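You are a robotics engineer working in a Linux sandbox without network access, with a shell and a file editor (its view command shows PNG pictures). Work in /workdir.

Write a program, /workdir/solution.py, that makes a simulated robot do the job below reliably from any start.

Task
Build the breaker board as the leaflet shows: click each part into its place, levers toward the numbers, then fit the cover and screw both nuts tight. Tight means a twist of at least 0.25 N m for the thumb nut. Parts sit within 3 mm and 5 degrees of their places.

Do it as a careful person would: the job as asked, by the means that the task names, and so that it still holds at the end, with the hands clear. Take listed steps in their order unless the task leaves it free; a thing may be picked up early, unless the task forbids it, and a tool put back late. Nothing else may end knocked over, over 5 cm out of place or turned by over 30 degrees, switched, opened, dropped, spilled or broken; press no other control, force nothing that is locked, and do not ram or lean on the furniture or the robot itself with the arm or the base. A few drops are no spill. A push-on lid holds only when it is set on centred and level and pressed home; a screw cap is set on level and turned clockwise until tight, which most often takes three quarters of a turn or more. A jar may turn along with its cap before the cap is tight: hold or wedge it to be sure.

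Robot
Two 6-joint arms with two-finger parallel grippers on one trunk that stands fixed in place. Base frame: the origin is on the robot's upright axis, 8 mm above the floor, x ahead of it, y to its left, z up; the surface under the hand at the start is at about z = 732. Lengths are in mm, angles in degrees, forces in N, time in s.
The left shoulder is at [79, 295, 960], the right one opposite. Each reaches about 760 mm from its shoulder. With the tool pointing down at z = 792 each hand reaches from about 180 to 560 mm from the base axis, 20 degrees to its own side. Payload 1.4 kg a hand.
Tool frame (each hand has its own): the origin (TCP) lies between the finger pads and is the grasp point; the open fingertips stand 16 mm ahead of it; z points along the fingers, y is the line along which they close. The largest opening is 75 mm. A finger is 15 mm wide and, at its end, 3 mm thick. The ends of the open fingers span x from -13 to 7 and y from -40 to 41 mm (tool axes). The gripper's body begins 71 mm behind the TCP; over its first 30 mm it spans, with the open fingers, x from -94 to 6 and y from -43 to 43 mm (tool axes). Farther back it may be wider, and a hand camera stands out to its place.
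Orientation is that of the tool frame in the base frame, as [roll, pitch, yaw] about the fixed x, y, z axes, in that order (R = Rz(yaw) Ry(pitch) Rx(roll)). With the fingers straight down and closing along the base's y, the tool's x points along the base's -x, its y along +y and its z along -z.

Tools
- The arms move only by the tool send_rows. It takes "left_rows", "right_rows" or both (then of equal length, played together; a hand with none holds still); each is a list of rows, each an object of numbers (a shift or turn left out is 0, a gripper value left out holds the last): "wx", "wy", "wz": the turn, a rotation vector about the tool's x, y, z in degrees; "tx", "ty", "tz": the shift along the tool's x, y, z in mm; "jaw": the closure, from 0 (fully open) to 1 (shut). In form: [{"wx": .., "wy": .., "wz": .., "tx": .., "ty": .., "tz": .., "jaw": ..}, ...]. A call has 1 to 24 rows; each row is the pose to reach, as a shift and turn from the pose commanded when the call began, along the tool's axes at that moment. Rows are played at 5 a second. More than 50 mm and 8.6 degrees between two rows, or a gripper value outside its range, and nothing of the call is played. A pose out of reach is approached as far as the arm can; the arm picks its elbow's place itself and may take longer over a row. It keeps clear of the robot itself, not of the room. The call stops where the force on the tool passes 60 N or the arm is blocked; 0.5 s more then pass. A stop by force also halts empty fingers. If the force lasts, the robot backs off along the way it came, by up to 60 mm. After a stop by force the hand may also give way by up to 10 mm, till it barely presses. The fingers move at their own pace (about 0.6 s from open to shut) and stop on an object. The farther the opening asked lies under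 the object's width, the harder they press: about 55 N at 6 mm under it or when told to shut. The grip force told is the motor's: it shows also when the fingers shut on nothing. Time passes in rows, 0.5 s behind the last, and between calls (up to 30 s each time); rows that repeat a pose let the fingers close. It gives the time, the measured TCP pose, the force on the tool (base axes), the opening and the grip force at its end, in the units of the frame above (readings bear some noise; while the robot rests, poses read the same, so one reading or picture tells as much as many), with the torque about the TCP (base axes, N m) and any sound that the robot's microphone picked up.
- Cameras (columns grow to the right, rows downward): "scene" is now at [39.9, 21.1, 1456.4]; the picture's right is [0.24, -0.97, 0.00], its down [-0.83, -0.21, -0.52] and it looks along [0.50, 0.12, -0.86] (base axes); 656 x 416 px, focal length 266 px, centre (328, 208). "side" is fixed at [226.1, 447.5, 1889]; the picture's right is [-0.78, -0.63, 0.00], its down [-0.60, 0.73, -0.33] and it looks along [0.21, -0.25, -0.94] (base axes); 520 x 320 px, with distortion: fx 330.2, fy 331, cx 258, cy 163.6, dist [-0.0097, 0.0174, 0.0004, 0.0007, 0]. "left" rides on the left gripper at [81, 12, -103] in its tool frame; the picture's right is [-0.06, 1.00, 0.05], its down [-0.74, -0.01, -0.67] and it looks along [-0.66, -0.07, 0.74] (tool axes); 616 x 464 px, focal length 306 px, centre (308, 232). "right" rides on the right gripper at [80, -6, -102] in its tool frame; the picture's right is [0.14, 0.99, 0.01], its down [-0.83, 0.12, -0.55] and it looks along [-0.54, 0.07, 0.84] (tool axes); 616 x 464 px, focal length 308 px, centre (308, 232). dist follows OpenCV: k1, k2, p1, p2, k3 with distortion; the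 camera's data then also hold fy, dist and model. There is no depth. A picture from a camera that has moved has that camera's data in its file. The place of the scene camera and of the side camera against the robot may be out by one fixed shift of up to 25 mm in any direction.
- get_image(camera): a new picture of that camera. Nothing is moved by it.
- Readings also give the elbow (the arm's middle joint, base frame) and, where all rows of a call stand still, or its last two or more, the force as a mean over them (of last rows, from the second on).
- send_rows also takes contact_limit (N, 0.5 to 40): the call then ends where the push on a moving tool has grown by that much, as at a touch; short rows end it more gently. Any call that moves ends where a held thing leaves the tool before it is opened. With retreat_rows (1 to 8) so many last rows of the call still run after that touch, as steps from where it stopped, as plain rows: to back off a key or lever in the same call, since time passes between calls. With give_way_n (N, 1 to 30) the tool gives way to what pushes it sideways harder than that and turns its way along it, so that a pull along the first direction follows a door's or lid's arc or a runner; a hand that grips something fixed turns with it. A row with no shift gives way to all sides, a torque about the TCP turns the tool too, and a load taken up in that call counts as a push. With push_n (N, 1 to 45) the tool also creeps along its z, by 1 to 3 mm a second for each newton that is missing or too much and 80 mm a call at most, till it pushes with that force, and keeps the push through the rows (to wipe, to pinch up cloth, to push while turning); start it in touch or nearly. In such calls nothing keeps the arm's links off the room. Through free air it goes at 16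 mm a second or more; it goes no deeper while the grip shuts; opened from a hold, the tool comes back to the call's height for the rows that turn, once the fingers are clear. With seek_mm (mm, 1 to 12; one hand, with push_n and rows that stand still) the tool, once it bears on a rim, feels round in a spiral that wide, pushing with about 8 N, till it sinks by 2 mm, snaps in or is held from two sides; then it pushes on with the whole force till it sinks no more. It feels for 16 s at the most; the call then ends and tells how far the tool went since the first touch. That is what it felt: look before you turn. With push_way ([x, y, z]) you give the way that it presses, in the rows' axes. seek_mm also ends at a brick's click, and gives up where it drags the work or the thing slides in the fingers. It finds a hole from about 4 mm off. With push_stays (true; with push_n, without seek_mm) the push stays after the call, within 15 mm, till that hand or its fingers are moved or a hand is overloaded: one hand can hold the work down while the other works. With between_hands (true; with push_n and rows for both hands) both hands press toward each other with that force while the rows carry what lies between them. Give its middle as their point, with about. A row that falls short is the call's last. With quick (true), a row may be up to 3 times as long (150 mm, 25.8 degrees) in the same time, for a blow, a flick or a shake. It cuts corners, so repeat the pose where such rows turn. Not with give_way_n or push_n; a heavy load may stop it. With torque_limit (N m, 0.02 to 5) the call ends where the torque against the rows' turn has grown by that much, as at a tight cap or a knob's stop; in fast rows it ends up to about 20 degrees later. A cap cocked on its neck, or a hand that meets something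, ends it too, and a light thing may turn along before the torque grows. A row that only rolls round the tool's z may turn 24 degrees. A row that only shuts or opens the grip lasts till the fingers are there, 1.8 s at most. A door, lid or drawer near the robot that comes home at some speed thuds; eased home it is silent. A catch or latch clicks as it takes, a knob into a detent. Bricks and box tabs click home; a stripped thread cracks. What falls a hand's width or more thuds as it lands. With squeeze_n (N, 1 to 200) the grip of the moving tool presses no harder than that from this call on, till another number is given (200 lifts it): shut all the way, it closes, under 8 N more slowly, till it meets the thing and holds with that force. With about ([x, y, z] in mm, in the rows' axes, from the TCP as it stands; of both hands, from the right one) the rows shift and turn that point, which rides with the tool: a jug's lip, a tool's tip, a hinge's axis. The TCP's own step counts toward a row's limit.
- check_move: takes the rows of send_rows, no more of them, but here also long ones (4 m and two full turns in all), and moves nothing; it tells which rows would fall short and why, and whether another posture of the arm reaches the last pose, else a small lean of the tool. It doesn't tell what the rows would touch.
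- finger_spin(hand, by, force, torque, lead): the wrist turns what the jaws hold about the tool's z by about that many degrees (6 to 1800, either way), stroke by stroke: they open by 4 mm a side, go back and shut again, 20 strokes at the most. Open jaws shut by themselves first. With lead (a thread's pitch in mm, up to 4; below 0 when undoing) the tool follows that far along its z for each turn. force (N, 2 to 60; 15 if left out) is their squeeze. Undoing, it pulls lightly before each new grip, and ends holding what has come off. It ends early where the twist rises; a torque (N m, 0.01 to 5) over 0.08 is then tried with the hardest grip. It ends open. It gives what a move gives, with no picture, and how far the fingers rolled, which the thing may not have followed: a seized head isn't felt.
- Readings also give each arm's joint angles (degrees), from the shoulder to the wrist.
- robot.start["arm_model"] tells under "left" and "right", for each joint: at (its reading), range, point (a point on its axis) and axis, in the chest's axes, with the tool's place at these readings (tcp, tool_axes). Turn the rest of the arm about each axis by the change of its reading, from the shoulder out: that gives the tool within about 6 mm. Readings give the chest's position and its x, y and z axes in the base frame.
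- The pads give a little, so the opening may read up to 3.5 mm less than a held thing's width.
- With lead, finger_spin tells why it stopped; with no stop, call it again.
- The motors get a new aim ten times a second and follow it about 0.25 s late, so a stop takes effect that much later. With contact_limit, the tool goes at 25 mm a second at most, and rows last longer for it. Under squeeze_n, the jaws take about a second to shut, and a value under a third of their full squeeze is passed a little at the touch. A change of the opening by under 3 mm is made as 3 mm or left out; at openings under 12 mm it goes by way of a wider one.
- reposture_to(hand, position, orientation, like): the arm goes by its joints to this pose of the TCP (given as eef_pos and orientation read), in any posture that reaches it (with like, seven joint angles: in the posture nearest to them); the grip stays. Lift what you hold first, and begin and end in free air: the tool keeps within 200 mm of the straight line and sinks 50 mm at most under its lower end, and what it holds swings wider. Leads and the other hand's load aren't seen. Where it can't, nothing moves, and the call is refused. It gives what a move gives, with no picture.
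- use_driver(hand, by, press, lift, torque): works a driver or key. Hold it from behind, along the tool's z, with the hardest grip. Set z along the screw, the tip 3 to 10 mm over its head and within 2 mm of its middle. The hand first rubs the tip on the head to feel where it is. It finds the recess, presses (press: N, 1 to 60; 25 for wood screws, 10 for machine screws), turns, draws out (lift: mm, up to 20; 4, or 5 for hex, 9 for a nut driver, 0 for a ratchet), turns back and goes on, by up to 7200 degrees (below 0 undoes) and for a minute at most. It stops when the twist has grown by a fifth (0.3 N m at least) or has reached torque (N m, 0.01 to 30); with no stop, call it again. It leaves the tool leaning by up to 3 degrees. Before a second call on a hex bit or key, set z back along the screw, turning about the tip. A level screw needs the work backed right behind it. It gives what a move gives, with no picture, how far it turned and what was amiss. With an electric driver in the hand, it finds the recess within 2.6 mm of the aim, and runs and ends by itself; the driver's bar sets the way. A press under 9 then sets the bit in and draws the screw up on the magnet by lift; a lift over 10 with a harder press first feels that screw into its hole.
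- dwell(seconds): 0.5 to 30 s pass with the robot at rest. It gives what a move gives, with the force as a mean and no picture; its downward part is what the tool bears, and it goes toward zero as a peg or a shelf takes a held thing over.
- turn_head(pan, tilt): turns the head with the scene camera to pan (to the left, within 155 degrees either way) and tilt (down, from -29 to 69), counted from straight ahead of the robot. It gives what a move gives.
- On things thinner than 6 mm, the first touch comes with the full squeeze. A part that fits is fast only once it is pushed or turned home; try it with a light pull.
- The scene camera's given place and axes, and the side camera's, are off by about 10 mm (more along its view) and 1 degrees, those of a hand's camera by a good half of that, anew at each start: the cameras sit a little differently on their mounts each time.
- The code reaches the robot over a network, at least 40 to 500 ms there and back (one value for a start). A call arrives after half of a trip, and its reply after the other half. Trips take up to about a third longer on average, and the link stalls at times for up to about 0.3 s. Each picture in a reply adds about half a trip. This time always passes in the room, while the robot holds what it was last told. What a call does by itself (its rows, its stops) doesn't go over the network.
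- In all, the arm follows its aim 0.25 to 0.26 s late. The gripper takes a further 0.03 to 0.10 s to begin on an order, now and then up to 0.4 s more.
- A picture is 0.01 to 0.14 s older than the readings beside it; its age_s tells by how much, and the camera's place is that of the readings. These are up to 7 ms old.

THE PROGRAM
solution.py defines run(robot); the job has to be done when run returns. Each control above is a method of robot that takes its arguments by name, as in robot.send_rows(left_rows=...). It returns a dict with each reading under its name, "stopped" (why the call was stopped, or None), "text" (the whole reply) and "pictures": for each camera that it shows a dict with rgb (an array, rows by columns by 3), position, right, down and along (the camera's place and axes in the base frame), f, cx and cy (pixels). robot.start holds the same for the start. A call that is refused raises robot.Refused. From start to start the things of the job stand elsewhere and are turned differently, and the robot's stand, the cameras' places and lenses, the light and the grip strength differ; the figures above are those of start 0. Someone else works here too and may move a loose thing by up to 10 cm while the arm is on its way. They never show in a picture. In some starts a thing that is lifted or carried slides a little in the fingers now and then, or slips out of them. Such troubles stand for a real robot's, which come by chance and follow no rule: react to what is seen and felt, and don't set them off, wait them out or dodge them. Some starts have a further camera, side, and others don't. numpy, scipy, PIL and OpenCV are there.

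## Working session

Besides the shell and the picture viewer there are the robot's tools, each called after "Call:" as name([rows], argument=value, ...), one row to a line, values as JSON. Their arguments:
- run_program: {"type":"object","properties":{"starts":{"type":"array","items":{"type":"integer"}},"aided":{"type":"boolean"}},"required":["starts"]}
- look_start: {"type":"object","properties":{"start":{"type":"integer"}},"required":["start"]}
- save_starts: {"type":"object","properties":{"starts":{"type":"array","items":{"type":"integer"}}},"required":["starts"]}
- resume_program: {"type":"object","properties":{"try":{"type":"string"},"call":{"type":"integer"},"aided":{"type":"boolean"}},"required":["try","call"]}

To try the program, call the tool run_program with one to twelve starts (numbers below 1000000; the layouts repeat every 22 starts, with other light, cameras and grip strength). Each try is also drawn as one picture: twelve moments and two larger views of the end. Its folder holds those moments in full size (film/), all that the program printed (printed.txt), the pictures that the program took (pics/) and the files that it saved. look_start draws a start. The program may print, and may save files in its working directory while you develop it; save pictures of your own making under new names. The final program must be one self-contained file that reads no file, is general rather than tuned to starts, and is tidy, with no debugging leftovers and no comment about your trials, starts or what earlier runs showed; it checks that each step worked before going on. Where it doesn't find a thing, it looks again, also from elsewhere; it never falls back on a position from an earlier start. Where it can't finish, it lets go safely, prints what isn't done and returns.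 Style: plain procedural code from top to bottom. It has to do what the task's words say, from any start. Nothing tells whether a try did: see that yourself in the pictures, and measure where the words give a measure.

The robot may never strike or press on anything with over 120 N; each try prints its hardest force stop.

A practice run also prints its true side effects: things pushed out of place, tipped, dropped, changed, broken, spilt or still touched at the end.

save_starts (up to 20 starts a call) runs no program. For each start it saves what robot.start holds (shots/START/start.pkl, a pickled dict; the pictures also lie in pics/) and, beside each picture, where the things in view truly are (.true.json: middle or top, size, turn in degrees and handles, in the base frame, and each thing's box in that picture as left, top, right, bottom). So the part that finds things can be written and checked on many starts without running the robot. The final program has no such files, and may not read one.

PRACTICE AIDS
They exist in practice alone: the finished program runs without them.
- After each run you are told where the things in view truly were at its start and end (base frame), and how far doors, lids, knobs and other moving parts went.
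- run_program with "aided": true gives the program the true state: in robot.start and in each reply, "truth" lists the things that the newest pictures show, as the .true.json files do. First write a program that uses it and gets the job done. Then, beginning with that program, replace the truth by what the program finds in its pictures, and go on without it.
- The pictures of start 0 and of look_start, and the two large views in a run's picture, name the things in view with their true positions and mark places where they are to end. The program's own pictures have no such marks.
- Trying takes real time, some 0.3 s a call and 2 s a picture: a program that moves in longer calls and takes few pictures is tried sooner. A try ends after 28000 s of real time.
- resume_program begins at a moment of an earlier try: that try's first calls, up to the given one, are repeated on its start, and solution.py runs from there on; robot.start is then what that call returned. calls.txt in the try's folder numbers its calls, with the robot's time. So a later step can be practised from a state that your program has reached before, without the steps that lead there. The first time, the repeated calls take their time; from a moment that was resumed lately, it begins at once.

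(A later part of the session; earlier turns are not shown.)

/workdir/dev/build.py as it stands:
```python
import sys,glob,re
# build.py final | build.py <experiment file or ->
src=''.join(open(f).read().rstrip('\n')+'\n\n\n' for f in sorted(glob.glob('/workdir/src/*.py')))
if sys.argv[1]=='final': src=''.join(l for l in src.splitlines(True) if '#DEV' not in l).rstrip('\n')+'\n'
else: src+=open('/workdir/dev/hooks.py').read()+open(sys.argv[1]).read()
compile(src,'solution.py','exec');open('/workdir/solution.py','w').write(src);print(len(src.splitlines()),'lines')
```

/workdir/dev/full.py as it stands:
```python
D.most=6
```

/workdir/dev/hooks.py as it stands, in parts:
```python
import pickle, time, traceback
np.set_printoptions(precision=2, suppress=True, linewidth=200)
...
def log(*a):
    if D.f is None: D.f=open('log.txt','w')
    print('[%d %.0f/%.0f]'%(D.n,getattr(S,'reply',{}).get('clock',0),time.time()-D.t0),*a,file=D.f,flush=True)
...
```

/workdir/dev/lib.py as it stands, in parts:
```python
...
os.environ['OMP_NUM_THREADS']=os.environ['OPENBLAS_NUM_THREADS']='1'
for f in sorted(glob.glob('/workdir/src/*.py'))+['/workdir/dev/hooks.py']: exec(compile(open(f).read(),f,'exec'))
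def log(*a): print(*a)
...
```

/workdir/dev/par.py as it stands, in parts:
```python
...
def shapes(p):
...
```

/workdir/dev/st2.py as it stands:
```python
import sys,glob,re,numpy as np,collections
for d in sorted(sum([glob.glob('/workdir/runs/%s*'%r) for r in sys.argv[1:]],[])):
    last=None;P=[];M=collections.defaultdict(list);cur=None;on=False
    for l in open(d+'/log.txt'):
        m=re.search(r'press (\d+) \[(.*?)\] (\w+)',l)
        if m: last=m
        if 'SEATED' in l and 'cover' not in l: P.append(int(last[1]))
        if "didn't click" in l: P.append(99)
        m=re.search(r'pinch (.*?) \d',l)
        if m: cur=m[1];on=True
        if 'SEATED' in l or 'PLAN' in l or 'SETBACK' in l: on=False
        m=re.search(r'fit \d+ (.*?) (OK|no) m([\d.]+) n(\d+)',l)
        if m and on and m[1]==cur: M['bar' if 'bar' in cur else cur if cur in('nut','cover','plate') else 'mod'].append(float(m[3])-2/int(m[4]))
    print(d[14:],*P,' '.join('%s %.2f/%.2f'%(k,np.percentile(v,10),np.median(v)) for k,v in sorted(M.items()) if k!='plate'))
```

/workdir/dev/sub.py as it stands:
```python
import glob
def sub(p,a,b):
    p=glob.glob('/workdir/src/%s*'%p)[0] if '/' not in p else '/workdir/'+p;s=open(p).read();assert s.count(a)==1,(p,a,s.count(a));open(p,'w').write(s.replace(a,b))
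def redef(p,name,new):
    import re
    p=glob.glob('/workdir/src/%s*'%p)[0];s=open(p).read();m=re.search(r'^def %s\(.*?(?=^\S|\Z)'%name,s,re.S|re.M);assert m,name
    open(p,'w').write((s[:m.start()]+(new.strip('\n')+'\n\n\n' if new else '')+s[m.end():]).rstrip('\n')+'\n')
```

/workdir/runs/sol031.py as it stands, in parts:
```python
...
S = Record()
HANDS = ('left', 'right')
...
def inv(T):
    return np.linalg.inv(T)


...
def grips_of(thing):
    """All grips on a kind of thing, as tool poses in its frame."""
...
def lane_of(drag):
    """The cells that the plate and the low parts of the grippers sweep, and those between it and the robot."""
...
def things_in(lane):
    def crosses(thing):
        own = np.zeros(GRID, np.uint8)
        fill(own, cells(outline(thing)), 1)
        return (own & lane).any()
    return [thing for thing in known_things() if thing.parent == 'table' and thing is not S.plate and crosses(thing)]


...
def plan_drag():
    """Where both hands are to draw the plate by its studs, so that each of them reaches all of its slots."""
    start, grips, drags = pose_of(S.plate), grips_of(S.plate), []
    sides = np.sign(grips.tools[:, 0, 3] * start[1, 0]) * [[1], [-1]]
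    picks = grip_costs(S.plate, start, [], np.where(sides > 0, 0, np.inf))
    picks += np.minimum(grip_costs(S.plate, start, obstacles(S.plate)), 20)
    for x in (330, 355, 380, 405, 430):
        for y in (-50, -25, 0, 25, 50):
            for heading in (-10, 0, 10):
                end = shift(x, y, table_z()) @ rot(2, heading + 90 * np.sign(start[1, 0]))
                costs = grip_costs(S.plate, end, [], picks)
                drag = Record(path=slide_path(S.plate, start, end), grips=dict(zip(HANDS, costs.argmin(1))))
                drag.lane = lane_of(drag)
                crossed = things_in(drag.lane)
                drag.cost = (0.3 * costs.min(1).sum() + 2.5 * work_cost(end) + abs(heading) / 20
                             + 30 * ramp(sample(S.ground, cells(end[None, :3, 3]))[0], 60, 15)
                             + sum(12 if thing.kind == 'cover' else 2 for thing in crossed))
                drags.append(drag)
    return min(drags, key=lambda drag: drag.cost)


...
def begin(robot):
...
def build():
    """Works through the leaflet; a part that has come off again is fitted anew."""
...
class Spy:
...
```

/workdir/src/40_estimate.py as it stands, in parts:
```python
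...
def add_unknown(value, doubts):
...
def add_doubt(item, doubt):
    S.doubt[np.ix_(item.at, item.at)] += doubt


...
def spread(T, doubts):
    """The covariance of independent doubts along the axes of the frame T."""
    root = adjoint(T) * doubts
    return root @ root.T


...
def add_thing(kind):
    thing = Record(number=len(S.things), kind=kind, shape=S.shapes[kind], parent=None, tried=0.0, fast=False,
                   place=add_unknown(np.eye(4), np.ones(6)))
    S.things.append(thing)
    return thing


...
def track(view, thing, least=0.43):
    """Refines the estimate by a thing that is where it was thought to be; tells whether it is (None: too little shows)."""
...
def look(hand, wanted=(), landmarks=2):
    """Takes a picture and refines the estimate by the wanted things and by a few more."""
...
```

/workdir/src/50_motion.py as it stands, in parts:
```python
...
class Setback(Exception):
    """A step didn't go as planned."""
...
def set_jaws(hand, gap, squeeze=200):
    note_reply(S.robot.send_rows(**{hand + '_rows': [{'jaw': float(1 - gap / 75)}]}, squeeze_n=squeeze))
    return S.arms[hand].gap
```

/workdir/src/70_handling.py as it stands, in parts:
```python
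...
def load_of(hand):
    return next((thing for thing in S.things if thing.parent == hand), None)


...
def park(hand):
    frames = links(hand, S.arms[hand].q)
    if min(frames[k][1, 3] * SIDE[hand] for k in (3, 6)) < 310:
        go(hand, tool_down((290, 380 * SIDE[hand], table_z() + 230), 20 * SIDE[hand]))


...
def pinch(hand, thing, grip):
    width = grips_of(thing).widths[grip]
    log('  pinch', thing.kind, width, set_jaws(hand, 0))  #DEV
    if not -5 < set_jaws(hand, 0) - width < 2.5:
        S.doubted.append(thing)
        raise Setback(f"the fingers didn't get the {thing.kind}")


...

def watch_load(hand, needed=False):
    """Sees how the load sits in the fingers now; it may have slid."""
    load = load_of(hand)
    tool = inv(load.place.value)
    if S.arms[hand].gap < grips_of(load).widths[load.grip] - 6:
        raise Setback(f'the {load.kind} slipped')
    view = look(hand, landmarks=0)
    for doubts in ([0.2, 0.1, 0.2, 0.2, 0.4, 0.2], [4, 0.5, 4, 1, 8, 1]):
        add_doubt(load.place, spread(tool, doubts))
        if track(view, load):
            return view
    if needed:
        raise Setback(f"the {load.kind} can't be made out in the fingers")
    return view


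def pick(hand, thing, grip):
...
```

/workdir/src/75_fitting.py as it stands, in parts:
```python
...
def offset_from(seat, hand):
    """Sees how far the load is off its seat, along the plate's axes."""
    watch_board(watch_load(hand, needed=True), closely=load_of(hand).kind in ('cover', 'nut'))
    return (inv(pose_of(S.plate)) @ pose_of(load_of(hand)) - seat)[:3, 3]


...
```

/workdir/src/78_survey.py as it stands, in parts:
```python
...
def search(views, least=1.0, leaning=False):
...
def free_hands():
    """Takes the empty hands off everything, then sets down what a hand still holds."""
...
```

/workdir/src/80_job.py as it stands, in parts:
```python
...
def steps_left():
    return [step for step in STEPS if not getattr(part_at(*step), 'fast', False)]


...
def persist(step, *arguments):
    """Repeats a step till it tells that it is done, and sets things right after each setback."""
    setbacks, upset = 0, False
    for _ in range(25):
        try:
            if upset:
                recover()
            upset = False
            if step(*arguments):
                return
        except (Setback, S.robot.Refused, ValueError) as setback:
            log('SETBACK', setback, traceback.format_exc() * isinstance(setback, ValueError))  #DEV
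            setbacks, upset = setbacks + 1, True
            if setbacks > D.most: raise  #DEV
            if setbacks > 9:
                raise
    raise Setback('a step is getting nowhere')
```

View /workdir/v/a.png

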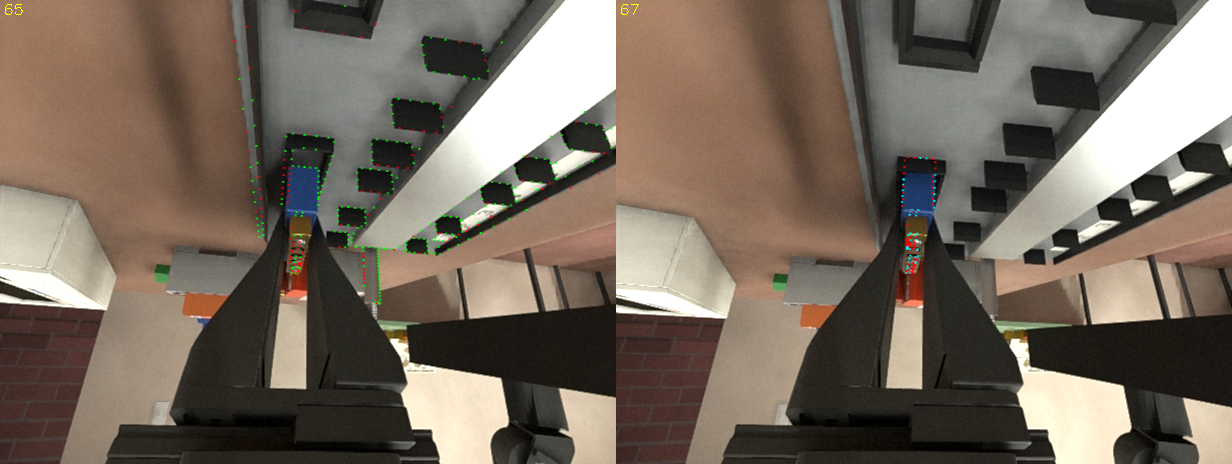

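```bash
cd /workdir && sed -i 's/P.append(int(last\[1\]))/P.append(int(last[1]) if last else 0);last=None/' dev/st2.py && python3 dev/st2.py 031 032 033 034
```

```text
031_start103 39 46 24 0 32 32 39 32 39 39 39 0 bar 0.55/0.72 cover 0.84/0.87 mod 0.72/0.85 nut 0.84/0.86
031_start73 39 39 39 24 39 24 15 15 15 24 15 24 bar 0.57/0.76 cover 0.87/0.90 mod 0.73/0.86 nut 0.81/0.86
031_start75 0 15 24 15 24 24 24 24 24 15 24 24 bar 0.53/0.62 cover 0.84/0.88 mod 0.58/0.83 nut 0.80/0.87
031_start76 0 0 32 15 24 15 24 24 24 15 24 15 bar 0.48/0.56 cover 0.76/0.82 mod 0.67/0.82 nut 0.73/0.81
032_start78 15 0 39 32 0 15 15 15 15 15 15 24 bar 0.60/0.73 cover 0.81/0.85 mod 0.76/0.85 nut 0.82/0.87
032_start80 0 0 32 0 52 bar 0.50/0.64 mod 0.69/0.84 nut 0.85/0.88
032_start83 0 15 24 15 32 39 15 15 15 24 24 32 bar 0.38/0.56 cover 0.79/0.83 mod 0.69/0.83 nut 0.67/0.83
032_start84 15 24 32 24 15 24 15 24 24 24 32 0 bar 0.53/0.67 cover 0.78/0.84 mod 0.70/0.84 nut 0.74/0.83
032_start85 0 0 39 46 0 15 24 32 24 24 24 15 bar 0.40/0.63 cover 0.84/0.91 mod 0.67/0.83 nut 0.24/0.74
032_start87 15 24 39 24 15 0 0 0 15 15 0 24 bar 0.54/0.71 cover 0.84/0.87 mod 0.70/0.83 nut 0.86/0.89
033_start67 39 46 39 0 32 32 39 32 39 32 32 32 bar 0.48/0.72 cover 0.87/0.90 mod 0.71/0.85 nut 0.82/0.86
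033_start68 39 15 39 24 39 24 32 32 24 32 24 32 bar 0.58/0.70 cover 0.74/0.80 mod 0.75/0.88 nut 0.45/0.87
033_start69 24 0 39 15 32 39 32 32 24 24 32 15 bar 0.54/0.68 cover 0.88/0.88 mod 0.67/0.85 nut 0.79/0.85
033_start70 32 24 15 15 15 32 24 24 24 24 24 15 bar 0.57/0.65 cover 0.85/0.86 mod 0.70/0.85 nut 0.87/0.89
033_start71 0 15 15 15 15 24 24 24 24 24 24 15 bar 0.56/0.71 cover 0.85/0.90 mod 0.73/0.87 nut 0.83/0.87
033_start72 15 39 39 39 24 15 24 15 24 24 15 24 bar 0.50/0.66 cover 0.79/0.83 mod 0.66/0.87 nut 0.82/0.89
034_start102 24 15 46 39 0 32 24 39 39 32 32 0 bar 0.50/0.69 cover 0.79/0.81 mod 0.73/0.88 nut 0.83/0.88
034_start74 15 15 32 15 32 32 39 39 32 99 32 39 15 bar 0.56/0.71 cover 0.77/0.80 mod 0.66/0.87 nut 0.82/0.88
034_start77 15 24 15 15 15 15 24 15 15 15 15 15 bar 0.59/0.68 cover 0.77/0.82 mod 0.70/0.86 nut 0.65/0.81
034_start79 0 0 52 15 0 32 32 39 24 39 32 0 bar 0.62/0.72 cover 0.77/0.81 mod 0.75/0.86 nut 0.85/0.89
034_start82 24 24 0 39 24 15 15 15 0 0 15 24 bar 0.57/0.71 cover 0.76/0.82 mod 0.67/0.88 nut 0.84/0.87
034_start86 39 39 32 15 15 39 32 39 39 39 39 24 bar 0.48/0.60 cover 0.78/0.81 mod 0.72/0.87 nut 0.83/0.87
```

```bash
cd /workdir && python3 - <<'E'
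import glob,re,numpy as np
v=[]
for f in glob.glob('runs/03*/log.txt'):
    for l in open(f):
        m=re.search(r'pinch (.*?) ([\d.]+) ([\d.]+)',l)
        if m: v.append((round(float(m[3])-float(m[2]),1),m[1]))
v.sort();print(len(v),v[:8],v[-6:])
exec(open('/workdir/dev/sub.py').read())
sub('70',"""    log('  pinch', thing.kind, width, set_jaws(hand, 0))  #DEV
    if not -5 < set_jaws(hand, 0) - width < 2.5:
""","""    gap = set_jaws(hand, 0)
    log('  pinch', thing.kind, width, gap)  #DEV
    if not -5 < gap - width < 2.5:
""")
redef('70','watch_load','''
def watch_load(hand, needed=False):
    """Sees how the load sits in the fingers now: as before, slid, or as before but poorly lit."""
    load = load_of(hand)
    if S.arms[hand].gap < grips_of(load).widths[load.grip] - 6:
        raise Setback(f'the {load.kind} slipped')
    view = look(hand, landmarks=0)
    creep, slide = (spread(inv(load.place.value), doubts) for doubts in ([0.2, 0.1, 0.2, 0.2, 0.4, 0.2], [4, 0.5, 4, 1, 8, 1]))
    for doubt, least in ((creep, 0.43), (slide, 0.43), (-slide, 0.33)):
        add_doubt(load.place, doubt)
        if track(view, load, least):
            return view
    if needed:
        raise Setback(f"the {load.kind} can't be made out in the fingers")
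    return view
''')
sub('80',"""ValueError) as setback:
            log('SETBACK', setback, traceback.format_exc() * isinstance(setback, ValueError))  #DEV""","""ValueError):
            log('SETBACK', sys.exc_info()[1], traceback.format_exc() * isinstance(sys.exc_info()[1], ValueError))  #DEV""")
sub('dev/hooks.py','import pickle, time, traceback','import pickle, sys, time, traceback')
E
ls shots/0 shots/0/pics; python3 -c "import pyflakes" ; python3 - <<'E'
import json
for t in json.load(open('/workdir/shots/0/pics/000_scene.true.json')) if isinstance(json.load(open('/workdir/shots/0/pics/000_scene.true.json')),list) else json.load(open('/workdir/shots/0/pics/000_scene.true.json'))['things']: print(t['name'],end='; ')
E
ls dev
```

```text
773 [(-1.2, 'blanking module'), (-1.2, 'blanking module'), (-1.2, 'blanking module'), (-1.2, 'blanking module'), (-1.2, 'blanking module'), (-1.2, 'blanking module'), (-1.2, 'geyser breaker'), (-1.2, 'geyser breaker')] [(1.1, 'cover'), (1.1, 'cover'), (1.1, 'cover'), (1.1, 'cover'), (1.1, 'cover'), (1.1, 'cover')]
shots/0:
pics
start.pkl

shots/0/pics:
000_left.json
000_left.png
000_left.true.json
000_right.json
000_right.png
000_right.true.json
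000_scene.json
000_scene.png
000_scene.true.json
000_side.json
000_side.png
000_side.true.json
P.json
armerr.py
base0.py
bench.py
build.py
calls.py
cover.py
det.py
dims.py
downs.py
e1.py
e2.py
e3.py
e30.py
e4.py
e5.py
e6.py
e7.py
e8.py
fing.py
flip.py
full.py
hooks.py
hues.py
layouts.json
lg.sh
lib.py
maps.py
match.py
mont.py
nuts.py
off0.py
par.py
pl.sh
plan.py
replay.py
res.sh
s2.sh
show.py
sm.py
st2.py
strokes.py
sub.py
surv.py
tm.py
tr.pyTraceback (most recent call last):
  File "<string>", line 1, in <module>
    import pyflakes
ModuleNotFoundError: No module named 'pyflakes'
```

Call:
look_start(start=500007)

```text
clock: 0.0
left_eef_pos: [304.1, 137.0, 994.1]
left_orientation: [-178.7, -0.1, 179.5]
left_wrist_force: [0.2, -0.5, -0.4]
left_torque: [-0.01, -0.03, -0.02]
left_finger_gap: 74.9
left_grip_force: 0.0
left_joint angles: [29.0, 12.5, 0.0, 87.5, 79.5, 88.9, 28.5]
left_elbow: [126.9, 263.0, 1218.0]
right_eef_pos: [261.9, -460.1, 957.1]
right_orientation: [179.5, -1.1, 179.2]
right_wrist_force: [-0.5, 0.4, -0.2]
right_torque: [-0.01, -0.02, -0.02]
right_finger_gap: 74.9
right_grip_force: 0.2
right_joint angles: [-33.1, 6.1, 0.0, 103.5, 71.6, 90.1, -32.3]
right_elbow: [99.9, -325.9, 1223.1]
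chest position: [-0.0, -0.1, 960.1]
chest axes: [[1.0, 0.0, 0.0], [0.0, 1.0, 0.0], [0.0, 0.0, 1.0]]
head pan, tilt: [7.0, 55.1]
pictures: runs/035_start500007/pics/000_scene.png, runs/035_start500007/pics/000_right.png, runs/035_start500007/pics/000_left.png, runs/035_start500007/pics/000_side.png
```

Call:
save_starts(starts=[500007,123456,777001,31415,999983,2718,64000,880011])

```text
shots/500007: start.pkl, pics/000_scene.true.json, pics/000_right.true.json, pics/000_left.true.json, pics/000_side.true.json
shots/123456: start.pkl, pics/000_scene.true.json, pics/000_right.true.json, pics/000_left.true.json, pics/000_side.true.json
shots/777001: start.pkl, pics/000_scene.true.json, pics/000_right.true.json, pics/000_left.true.json, pics/000_side.true.json
shots/31415: start.pkl, pics/000_scene.true.json, pics/000_right.true.json, pics/000_left.true.json, pics/000_side.true.json
shots/999983: start.pkl, pics/000_scene.true.json, pics/000_right.true.json, pics/000_left.true.json, pics/000_side.true.json
shots/2718: start.pkl, pics/000_scene.true.json, pics/000_right.true.json, pics/000_left.true.json, pics/000_side.true.json
shots/64000: start.pkl, pics/000_scene.true.json, pics/000_right.true.json, pics/000_left.true.json, pics/000_side.true.json
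shots/880011: start.pkl, pics/000_scene.true.json, pics/000_right.true.json, pics/000_left.true.json, pics/000_side.true.json
```

View /workdir/runs/035_start500007/pics/000_scene.png

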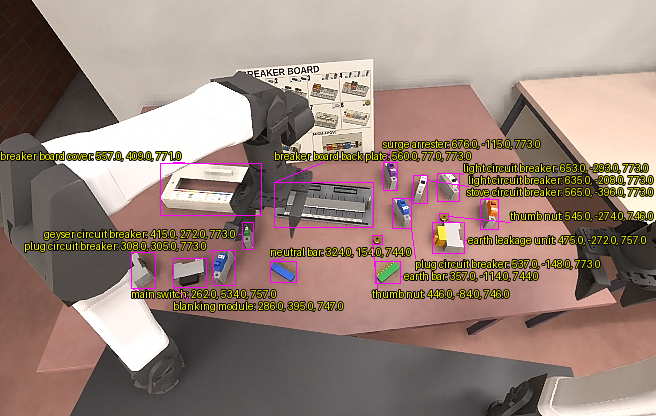

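```bash
cd /workdir && python3 - <<'E'
import cv2,json,numpy as np
ims=[]
for s in (500007,123456,777001,31415,999983,2718,64000,880011):
    im=cv2.imread(f'shots/{s}/pics/000_scene.png');t=json.load(open(f'shots/{s}/pics/000_scene.true.json'))
    t=t if isinstance(t,list) else t['things']
    p=[x for x in t if 'plate' in x['name']][0];b=p.get('box') or [v for k,v in p.items() if 'box' in k][0]
    cx=int((b[0]+b[2])/2);y=int(b[1]);im=cv2.copyMakeBorder(im,200,0,200,200,cv2.BORDER_CONSTANT)
    c=cv2.resize(im[y+200-135:y+200+5,cx+200-95:cx+200+95],None,fx=2,fy=2,interpolation=cv2.INTER_CUBIC);cv2.putText(c,str(s),(3,14),0,.5,(0,0,255));ims.append(c)
cv2.imwrite('v/a.png',np.vstack([np.hstack(ims[:4]),np.hstack(ims[4:])]))
E
cat src/90_begin.py | tail -18; git -C /workdir status 2>/dev/null | head -1
```

```text
            persist(advance)


def run(robot):
    robot = Spy(robot)  #DEV
    begin(robot)
    try:
        build()
    except (Setback, robot.Refused) as setback:
        print(f'Giving up: {setback}.')
    except Exception: log(traceback.format_exc()); print('CRASH'); return  #DEV
    print(f'Not done: {", ".join(kind for kind, _ in steps_left())}.' if steps_left() else 'The board is built.')
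    for _ in range(3):
        with suppress(Setback, robot.Refused):
            free_hands()
            for hand in HANDS:
                park(hand)
            return
```

View /workdir/v/a.png

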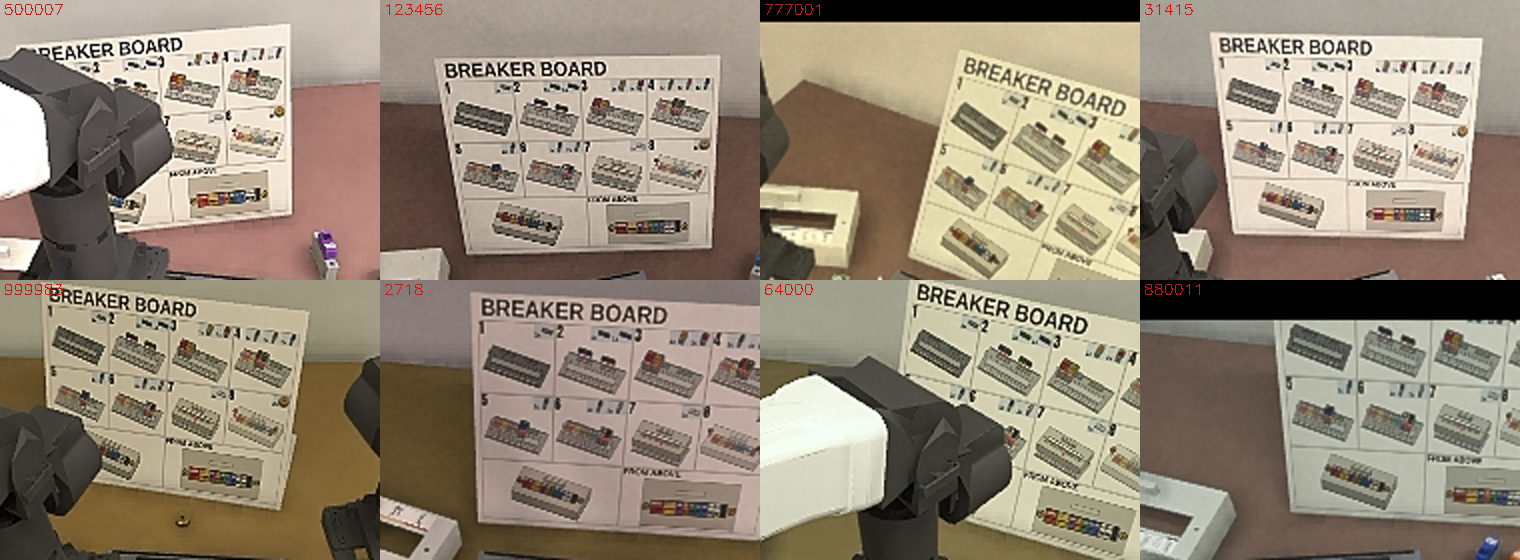

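```bash
cd /workdir && python3 - <<'E'
exec(open('/workdir/dev/sub.py').read())
redef('90','run','''
def run(robot):
    robot = Spy(robot)  #DEV
    begin(robot)
    try:
        build()
    except Exception as trouble:
        log(traceback.format_exc())  #DEV
        print(f'Giving up: {trouble}.')
    for _ in range(3):
        with suppress(Setback, robot.Refused, ValueError):
            free_hands()
            for hand in HANDS:
                park(hand)
            break
    print(f'Not done: {", ".join(kind for kind, _ in steps_left())}.' if steps_left() else 'The board is built.')
''')
sub('60',"""                drag.lane = lane_of(drag)
                crossed = things_in(drag.lane)
""","""                crossed = things_in(lane_of(drag))
""")
sub('40',"""    thing = Record(number=len(S.things), kind=kind, shape=S.shapes[kind], parent=None, tried=0.0, fast=False,
                   place=add_unknown(np.eye(4), np.ones(6)))
    S.things.append(thing)
    return thing
""","""    S.things.append(Record(kind=kind, shape=S.shapes[kind], parent=None, tried=0.0, fast=False,
                           place=add_unknown(np.eye(4), np.ones(6))))
""") if False else None
E
grep -n "number" src/*.py; python3 dev/build.py dev/full.py
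```

```text
src/20_shapes.py:42:    numbers = np.array([solid[1:] for solid in solids], float)
src/20_shapes.py:43:    ends = np.sort(numbers[:, :6].reshape(-1, 3, 2))
src/20_shapes.py:44:    low, high, bevel = ends[..., 0], ends[..., 1], numbers[:, 6]
src/40_estimate.py:153:    thing = Record(number=len(S.things), kind=kind, shape=S.shapes[kind], parent=None, tried=0.0, fast=False,
src/50_motion.py:117:    it stops that much higher, where the shoulder alone will bring it down. Gives the number of moves."""
src/78_survey.py:34:        solids += [(paint, *(numbers + place)) for paint, *numbers in part.shape.solids]
2432 lines
```

Call:
run_program(starts=[999983,2718,64000,777001,123456,31415])

```text
start 999983: the program ran to its end; ended at 1974 s after 1232 calls; force stops 0; side effects: none; picture: runs/037_start999983/film.png
truly, at the start (base frame, mm): breaker board back plate middle [548.0, 10.0, 768.0], turned -100.0 degrees; breaker board cover middle [533.0, 500.0, 767.0], turned 180.0 degrees; main switch middle [396.0, -171.0, 752.0], turned 29.0 degrees; earth leakage unit middle [380.0, 361.0, 752.0], turned 116.0 degrees; surge arrester middle [522.0, 198.0, 769.0], turned -99.0 degrees; stove circuit breaker middle [495.0, 282.0, 769.0], turned -75.0 degrees; geyser circuit breaker middle [421.0, -342.0, 769.0], turned 30.0 degrees; plug circuit breaker middle [569.0, -298.0, 769.0], turned 106.0 degrees; plug circuit breaker middle [516.0, -237.0, 769.0], turned -94.0 degrees; light circuit breaker middle [333.0, -378.0, 769.0], turned -103.0 degrees; light circuit breaker middle [588.0, -403.0, 769.0], turned -75.0 degrees; blanking module middle [619.0, 207.0, 743.0], turned -58.0 degrees; neutral bar middle [331.0, 206.0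, 740.0], turned -164.0 degrees; earth bar middle [507.0, -469.0, 740.0], turned 140.0 degrees; thumb nut middle [358.0, -39.0, 742.0], turned 136.0 degrees; thumb nut middle [686.0, 18.0, 742.0], turned -78.0 degrees
truly, at the end (base frame, mm): breaker board back plate middle [363.0, -1.0, 768.0], turned -83.0 degrees; breaker board cover middle [364.0, -1.0, 772.0], turned -83.0 degrees; main switch middle [341.0, 91.0, 776.0], turned -84.0 degrees; earth leakage unit middle [345.0, 54.0, 776.0], turned -83.0 degrees; surge arrester middle [349.0, 26.0, 776.0], turned -84.0 degrees; stove circuit breaker middle [351.0, 7.0, 776.0], turned -83.0 degrees; geyser circuit breaker middle [353.0, -11.0, 776.0], turned -84.0 degrees; plug circuit breaker middle [357.0, -49.0, 776.0], turned -84.0 degrees; plug circuit breaker middle [355.0, -30.0, 776.0], turned -83.0 degrees; light circuit breaker middle [359.0, -67.0, 776.0], turned -83.0 degrees; light circuit breaker middle [361.0, -86.0, 776.0], turned -83.0 degrees; blanking module middle [364.0, -105.0, 772.0], turned 97.0 degrees; neutral bar middle [403.0, 61.0, 753.0], turned 97.0 degrees; earth bar middle [416.0, -51.0, 753.0], turned 97.0 degrees; thumb nut middle [366.0, -129.0, 794.0], turned 52.0 degrees; thumb nut middle [337.0, 125.0, 794.0], turned 85.0 degrees
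The board is built.

start 2718: the program ran to its end; ended at 2148 s after 1339 calls; force stops 0; side effects: none; picture: runs/037_start2718/film.png
truly, at the start (base frame, mm): breaker board back plate middle [519.0, 165.0, 782.0], turned -81.0 degrees; breaker board cover middle [522.0, 530.0, 780.0], turned 83.0 degrees; main switch middle [307.0, 582.0, 765.0], turned 13.0 degrees; earth leakage unit middle [424.0, -286.0, 765.0], turned 12.0 degrees; surge arrester middle [687.0, -222.0, 783.0], turned -62.0 degrees; stove circuit breaker middle [348.0, 379.0, 783.0], turned 127.0 degrees; geyser circuit breaker middle [570.0, -153.0, 783.0], turned -45.0 degrees; plug circuit breaker middle [259.0, 273.0, 783.0], turned 98.0 degrees; plug circuit breaker middle [541.0, -63.0, 783.0], turned 139.0 degrees; light circuit breaker middle [593.0, -359.0, 783.0], turned 113.0 degrees; light circuit breaker middle [560.0, -234.0, 783.0], turned -108.0 degrees; blanking module middle [245.0, 377.0, 754.0], turned 153.0 degrees; neutral bar middle [378.0, 122.0, 751.0], turned -37.0 degrees; earth bar middle [349.0, 274.0, 751.0], turned 119.0 degrees; thumb nut middle [443.0, -132.0, 753.0], turned -109.0 degrees; thumb nut middle [373.0, -20.0, 753.0], turned 164.0 degrees
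truly, at the end (base frame, mm): breaker board back plate middle [357.0, 28.0, 782.0], turned -82.0 degrees; breaker board cover middle [357.0, 29.0, 787.0], turned -82.0 degrees; main switch middle [330.0, 130.0, 791.0], turned -82.0 degrees; earth leakage unit middle [336.0, 89.0, 791.0], turned -82.0 degrees; surge arrester middle [340.0, 58.0, 791.0], turned -82.0 degrees; stove circuit breaker middle [343.0, 37.0, 791.0], turned -82.0 degrees; geyser circuit breaker middle [346.0, 16.0, 791.0], turned -82.0 degrees; plug circuit breaker middle [352.0, -25.0, 791.0], turned -82.0 degrees; plug circuit breaker middle [349.0, -4.0, 791.0], turned -82.0 degrees; light circuit breaker middle [358.0, -67.0, 791.0], turned -82.0 degrees; light circuit breaker middle [355.0, -46.0, 791.0], turned -82.0 degrees; blanking module middle [360.0, -87.0, 786.0], turned 98.0 degrees; neutral bar middle [400.0, 98.0, 766.0], turned 98.0 degrees; earth bar middle [418.0, -27.0, 766.0], turned -82.0 degrees; thumb nut middle [364.0, -114.0, 811.0], turned -34.0 degrees; thumb nut middle [325.0, 168.0, 811.0], turned 117.0 degrees
The board is built.

start 64000: the program ran to its end; ended at 2349 s after 1314 calls; force stops 0; side effects: none; picture: runs/037_start64000/film.png
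truly, at the start (base frame, mm): breaker board back plate middle [581.0, 138.0, 783.0], turned -92.0 degrees; breaker board cover middle [724.0, 528.0, 782.0], turned -175.0 degrees; main switch middle [292.0, 555.0, 766.0], turned -34.0 degrees; earth leakage unit middle [383.0, -256.0, 766.0], turned 77.0 degrees; surge arrester middle [504.0, 345.0, 784.0], turned -69.0 degrees; stove circuit breaker middle [472.0, -367.0, 784.0], turned -78.0 degrees; geyser circuit breaker middle [586.0, -225.0, 784.0], turned 78.0 degrees; plug circuit breaker middle [504.0, -185.0, 784.0], turned 104.0 degrees; plug circuit breaker middle [597.0, -108.0, 784.0], turned -90.0 degrees; light circuit breaker middle [707.0, -219.0, 784.0], turned 94.0 degrees; light circuit breaker middle [443.0, 489.0, 784.0], turned 94.0 degrees; blanking module middle [387.0, 310.0, 756.0], turned -48.0 degrees; neutral bar middle [334.0, -25.0, 753.0], turned -127.0 degrees; earth bar middle [390.0, 108.0, 753.0], turned -103.0 degrees; thumb nut middle [500.0, -40.0, 755.0], turned -152.0 degrees; thumb nut middle [339.0, 158.0, 755.0], turned -77.0 degrees
truly, at the end (base frame, mm): breaker board back plate middle [369.0, 8.0, 783.0], turned -94.0 degrees; breaker board cover middle [369.0, 8.0, 788.0], turned -94.0 degrees; main switch middle [363.0, 111.0, 792.0], turned -94.0 degrees; earth leakage unit middle [361.0, 71.0, 792.0], turned -94.0 degrees; surge arrester middle [359.0, 40.0, 792.0], turned -94.0 degrees; stove circuit breaker middle [357.0, 20.0, 792.0], turned -94.0 degrees; geyser circuit breaker middle [356.0, -1.0, 792.0], turned -94.0 degrees; plug circuit breaker middle [355.0, -21.0, 792.0], turned -94.0 degrees; plug circuit breaker middle [353.0, -42.0, 792.0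], turned -94.0 degrees; light circuit breaker middle [350.0, -83.0, 792.0], turned -94.0 degrees; light circuit breaker middle [352.0, -62.0, 792.0], turned -94.0 degrees; blanking module middle [349.0, -103.0, 788.0], turned 86.0 degrees; neutral bar middle [424.0, 66.0, 768.0], turned -94.0 degrees; thumb nut middle [347.0, -130.0, 812.0], turned 168.0 degrees; thumb nut middle [366.0, 148.0, 812.0], turned -87.0 degrees
The board is built.

start 777001: the program ran to its end; ended at 2080 s after 1180 calls; force stops 0; side effects: none; picture: runs/037_start777001/film.png
truly, at the start (base frame, mm): breaker board back plate middle [595.0, 68.0, 772.0], turned -104.0 degrees; breaker board cover middle [735.0, 441.0, 770.0], turned -81.0 degrees; main switch middle [416.0, 11.0, 756.0], turned 58.0 degrees; earth leakage unit middle [414.0, 434.0, 756.0], turned 26.0 degrees; surge arrester middle [571.0, -152.0, 773.0], turned 108.0 degrees; stove circuit breaker middle [588.0, -208.0, 773.0], turned 96.0 degrees; geyser circuit breaker middle [588.0, 271.0, 773.0], turned -98.0 degrees; plug circuit breaker middle [389.0, -387.0, 773.0], turned -90.0 degrees; plug circuit breaker middle [426.0, -292.0, 773.0], turned 110.0 degrees; light circuit breaker middle [458.0, -217.0, 773.0], turned -116.0 degrees; light circuit breaker middle [501.0, 324.0, 773.0], turned 72.0 degrees; blanking module middle [586.0, 432.0, 746.0], turned -135.0 degrees; neutral bar middle [266.0, -24.0, 743.0], turned 27.0 degrees; earth bar middle [428.0, -118.0, 743.0], turned -161.0 degrees; thumb nut middle [270.0, -217.0, 744.0], turned 46.0 degrees; thumb nut middle [368.0, 226.0, 744.0], turned 170.0 degrees
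truly, at the end (base frame, mm): breaker board back plate middle [335.0, 18.0, 772.0], turned -93.0 degrees; breaker board cover middle [335.0, 17.0, 776.0], turned -93.0 degrees; main switch middle [328.0, 117.0, 780.0], turned -93.0 degrees; earth leakage unit middle [326.0, 78.0, 780.0], turned -93.0 degrees; surge arrester middle [325.0, 48.0, 780.0], turned -93.0 degrees; stove circuit breaker middle [324.0, 29.0, 780.0], turned -93.0 degrees; geyser circuit breaker middle [323.0, 9.0, 780.0], turned -93.0 degrees; plug circuit breaker middle [321.0, -30.0, 780.0], turned -93.0 degrees; plug circuit breaker middle [322.0, -11.0, 780.0], turned -93.0 degrees; light circuit breaker middle [319.0, -70.0, 780.0], turned -93.0 degrees; light circuit breaker middle [320.0, -50.0, 780.0], turned -93.0 degrees; blanking module middle [318.0, -89.0, 776.0], turned 87.0 degrees; neutral bar middle [387.0, 75.0, 757.0], turned 87.0 degrees; earth bar middle [381.0, -43.0, 757.0], turned 87.0 degrees; thumb nut middle [317.0, -115.0, 799.0], turned 8.0 degrees; thumb nut middle [330.0, 152.0, 799.0], turned -48.0 degrees
The board is built.

start 123456: the program ran to its end; ended at 2562 s after 1459 calls; force stops 0; side effects: none; picture: runs/037_start123456/film.png
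truly, at the start (base frame, mm): breaker board back plate middle [525.0, 42.0, 778.0], turned -80.0 degrees; breaker board cover middle [579.0, 375.0, 777.0], turned -88.0 degrees; main switch middle [378.0, 542.0, 763.0], turned 23.0 degrees; earth leakage unit middle [314.0, -514.0, 763.0], turned -162.0 degrees; surge arrester middle [500.0, -207.0, 779.0], turned 63.0 degrees; stove circuit breaker middle [354.0, 147.0, 779.0], turned -113.0 degrees; geyser circuit breaker middle [450.0, -289.0, 779.0], turned -94.0 degrees; plug circuit breaker middle [598.0, -275.0, 779.0], turned -124.0 degrees; plug circuit breaker middle [392.0, -329.0, 779.0], turned -111.0 degrees; light circuit breaker middle [441.0, 314.0, 779.0], turned 84.0 degrees; light circuit breaker middle [557.0, -453.0, 779.0], turned -51.0 degrees; blanking module middle [316.0, 304.0, 754.0], turned -112.0 degrees; neutral bar middle [259.0, -286.0, 751.0], turned -78.0 degrees; earth bar middle [381.0, -153.0, 751.0], turned -167.0 degrees; thumb nut middle [311.0, -193.0, 752.0], turned -148.0 degrees; thumb nut middle [361.0, 27.0, 752.0], turned -136.0 degrees
truly, at the end (base frame, mm): breaker board back plate middle [331.0, -3.0, 778.0], turned -82.0 degrees; breaker board cover middle [331.0, -3.0, 783.0], turned -82.0 degrees; main switch middle [307.0, 87.0, 786.0], turned -82.0 degrees; earth leakage unit middle [312.0, 50.0, 786.0], turned -82.0 degrees; surge arrester middle [316.0, 23.0, 786.0], turned -82.0 degrees; stove circuit breaker middle [319.0, 4.0, 786.0], turned -82.0 degrees; geyser circuit breaker middle [322.0, -14.0, 786.0], turned -82.0 degrees; plug circuit breaker middle [327.0, -51.0, 786.0], turned -82.0 degrees; plug circuit breaker middle [324.0, -32.0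, 786.0], turned -82.0 degrees; light circuit breaker middle [330.0, -69.0, 786.0], turned -82.0 degrees; light circuit breaker middle [332.0, -88.0, 786.0], turned -82.0 degrees; blanking module middle [335.0, -106.0, 782.0], turned 98.0 degrees; neutral bar middle [369.0, 59.0, 764.0], turned 98.0 degrees; earth bar middle [385.0, -52.0, 764.0], turned 99.0 degrees; thumb nut middle [338.0, -130.0, 804.0], turned 4.0 degrees; thumb nut middle [302.0, 120.0, 804.0], turned 8.0 degrees
The board is built.

start 31415: the program ran to its end; ended at 2399 s after 1430 calls; force stops 0; side effects: none; picture: runs/037_start31415/film.png
truly, at the start (base frame, mm): breaker board back plate middle [605.0, 108.0, 780.0], turned -70.0 degrees; breaker board cover middle [696.0, 473.0, 778.0], turned -93.0 degrees; main switch middle [463.0, 531.0, 764.0], turned -58.0 degrees; earth leakage unit middle [472.0, -407.0, 764.0], turned -158.0 degrees; surge arrester middle [585.0, -87.0, 781.0], turned -96.0 degrees; stove circuit breaker middle [492.0, -173.0, 781.0], turned 114.0 degrees; geyser circuit breaker middle [508.0, -284.0, 781.0], turned 61.0 degrees; plug circuit breaker middle [472.0, -124.0, 781.0], turned -93.0 degrees; plug circuit breaker middle [550.0, 409.0, 781.0], turned -92.0 degrees; light circuit breaker middle [506.0, 354.0, 781.0], turned -110.0 degrees; light circuit breaker middle [641.0, -172.0, 781.0], turned -69.0 degrees; blanking module middle [304.0, 179.0, 755.0], turned -126.0 degrees; neutral bar middle [389.0, 50.0, 752.0], turned -80.0 degrees; earth bar middle [401.0, 163.0, 752.0], turned 43.0 degrees; thumb nut middle [357.0, -57.0, 754.0], turned 166.0 degrees; thumb nut middle [553.0, 485.0, 754.0], turned -159.0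 degrees
truly, at the end (base frame, mm): breaker board back plate middle [356.0, 49.0, 780.0], turned -81.0 degrees; breaker board cover middle [356.0, 49.0, 784.0], turned -81.0 degrees; main switch middle [330.0, 139.0, 788.0], turned -81.0 degrees; earth leakage unit middle [336.0, 103.0, 788.0], turned -81.0 degrees; surge arrester middle [341.0, 75.0, 788.0], turned -81.0 degrees; stove circuit breaker middle [344.0, 57.0, 788.0], turned -81.0 degrees; geyser circuit breaker middle [347.0, 38.0, 788.0], turned -81.0 degrees; plug circuit breaker middle [350.0, 20.0, 788.0], turned -81.0 degrees; plug circuit breaker middle [353.0, 2.0, 788.0], turned -80.0 degrees; light circuit breaker middle [356.0, -16.0, 788.0], turned -81.0 degrees; light circuit breaker middle [359.0, -35.0, 788.0], turned -81.0 degrees; blanking module middle [362.0, -53.0, 784.0], turned -81.0 degrees; neutral bar middle [393.0, 112.0, 766.0], turned -80.0 degrees; earth bar middle [411.0, 2.0, 766.0], turned 99.0 degrees; thumb nut middle [366.0, -77.0, 806.0], turned 147.0 degrees; thumb nut middle [324.0, 172.0, 806.0], turned -147.0 degrees
The board is built.
```

```bash
cd /workdir; python3 dev/sm.py 037 | fold -w 240; grep -E "SEATED earth bar|BOARD" runs/037_start64000/log.txt | cut -c1-200 | sed -n '2,3p;11,16p'; n=$(awk '/PLAN cov!/{f=1} f&&/fit .* plate/{print $4}' runs/037_start64000/log.txt | uniq | head -8 | tr '\n' ' '); echo $n; ls runs/037_start64000/film
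```

```text
== 037_start123456 2547/3105 nut>l8:8@113 SLIP << @128>> nut>l0:8@175 <<the nut isn't where it was @177>> nut>l8:8@223 <<the nut isn't where it was @225>> nut>l8:9@271 <<the nut isn't where it was @296>> earb!r7:12@420 a. a. a. ok earl>r45:
12@593 <<the earth leakage unit isn't where it was @599>> blan!l22:4@982 CAUGHT a.. ok nut!r0:8@1088 a. tq T:True 32 nut~l1:1@1208 nut~l1:1@1223 nut~l1:1@1239 nut~l5:1@1252 nut~l1:1@1265 nut~l5:1@1279 nut~l1:1@1292 nut~l1:1@1305 nut~l1:1@13
18 nut!l7:12@1331 a. tq T:True 31
== 037_start2718 2134/2867 sura~r52:8@525 <<the surge arrester isn't where it was @542>> sura~r39:13@552 sura~r55:10@565 plur!l15:8@794 a.... ok nut!r0:6@1051 a. tq T:True 42 nut!l0:8@1188 a. tq T:True 41
== 037_start31415 2384/3191 neul>l0:32@137 SLIP << @154>> neul!l15:14@247 a. a. a. ok earb!l15:12@332 <<the earth bar isn't where it was @338>> maiw!l7:1@450 a.... a.... a.. ok sura!r23:6@600 SLIP << @616>> nut!r0:8@1131 a. tq T:True 45 nut
!l7:17@1274 a. tq T:True 42
== 037_start64000 2332/2989 maiw!l0:0@345 a.... ok ligb!r15:3@792 a. ok MISSING?neutral bar cov>l53:22@934 <<the cover isn't where it was @940>> nut!l0:6@1020 a. tq T:True 42 nut!l23:13@1162 a. tq T:True 41
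== 037_start777001 2062/2612 earl>l0:19@357 SLIP << @376>> nut!l0:7@928 a. tq T:True 34 nut!r0:9@1047 a. tq T:True 33
== 037_start999983 1959/2657 cov!l15:9@856 a. a. a. ok nut!r0:8@928 a. tq T:True 36 nut~l54:9@1054 nut!l0:11@1097 a. tq T:True 34
[285 513/710]   SEATED earth bar right [-1.72 -0.2  -0.46 -0.08  0.17 -0.25] True [ 0.02  0.   -1.   -7.44  0.12 26.98]
[289 518/716]   BOARD ['neu 0.54/162', 'ear 0.74/164']
[763 1273/1547]   BOARD ['gey 0.83/24', 'plu 0.75/90', 'plu 0.87/85', 'ear 0.63/91', 'lig 0.78/69']
[834 1385/1653]   BOARD ['mai 0.79/115', 'ear 0.76/120', 'sur 0.75/85', 'gey 0.74/89', 'plu 0.81/91', 'plu 0.82/89', 'sto 0.77/89', 'neu 0.28/39', 'ear 0.65/148', 'lig 0.91/71', 'lig 0.90/154']
[836 1389/1657]   BOARD ['mai 0.66/173', 'ear 0.71/175', 'sur 0.76/111', 'gey 0.78/106', 'plu 0.76/70', 'plu 0.76/98', 'sto 0.75/109', 'neu 0.69/126', 'ear 0.59/99', 'lig 1.00/17']
[934 1557/1824]   BOARD ['plu 0.80/28', 'ear 0.70/32', 'lig 0.92/65', 'lig 0.89/69', 'bla 0.74/49']
[1020 1700/1961]   BOARD ['cov 0.92/123']
[1056 1757/2027]   BOARD ['cov 0.99/76', 'nut 0.83/62']
255 256 259 260 261 262 263 264
00_0s.png
01_54s.png
02_142s.png
03_225s.png
04_357s.png
05_555s.png
06_847s.png
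07_1044s.png
08_1285s.png
09_1582s.png
10_1950s.png
11_2349s.png
```

View /workdir/runs/037_start64000/film.png

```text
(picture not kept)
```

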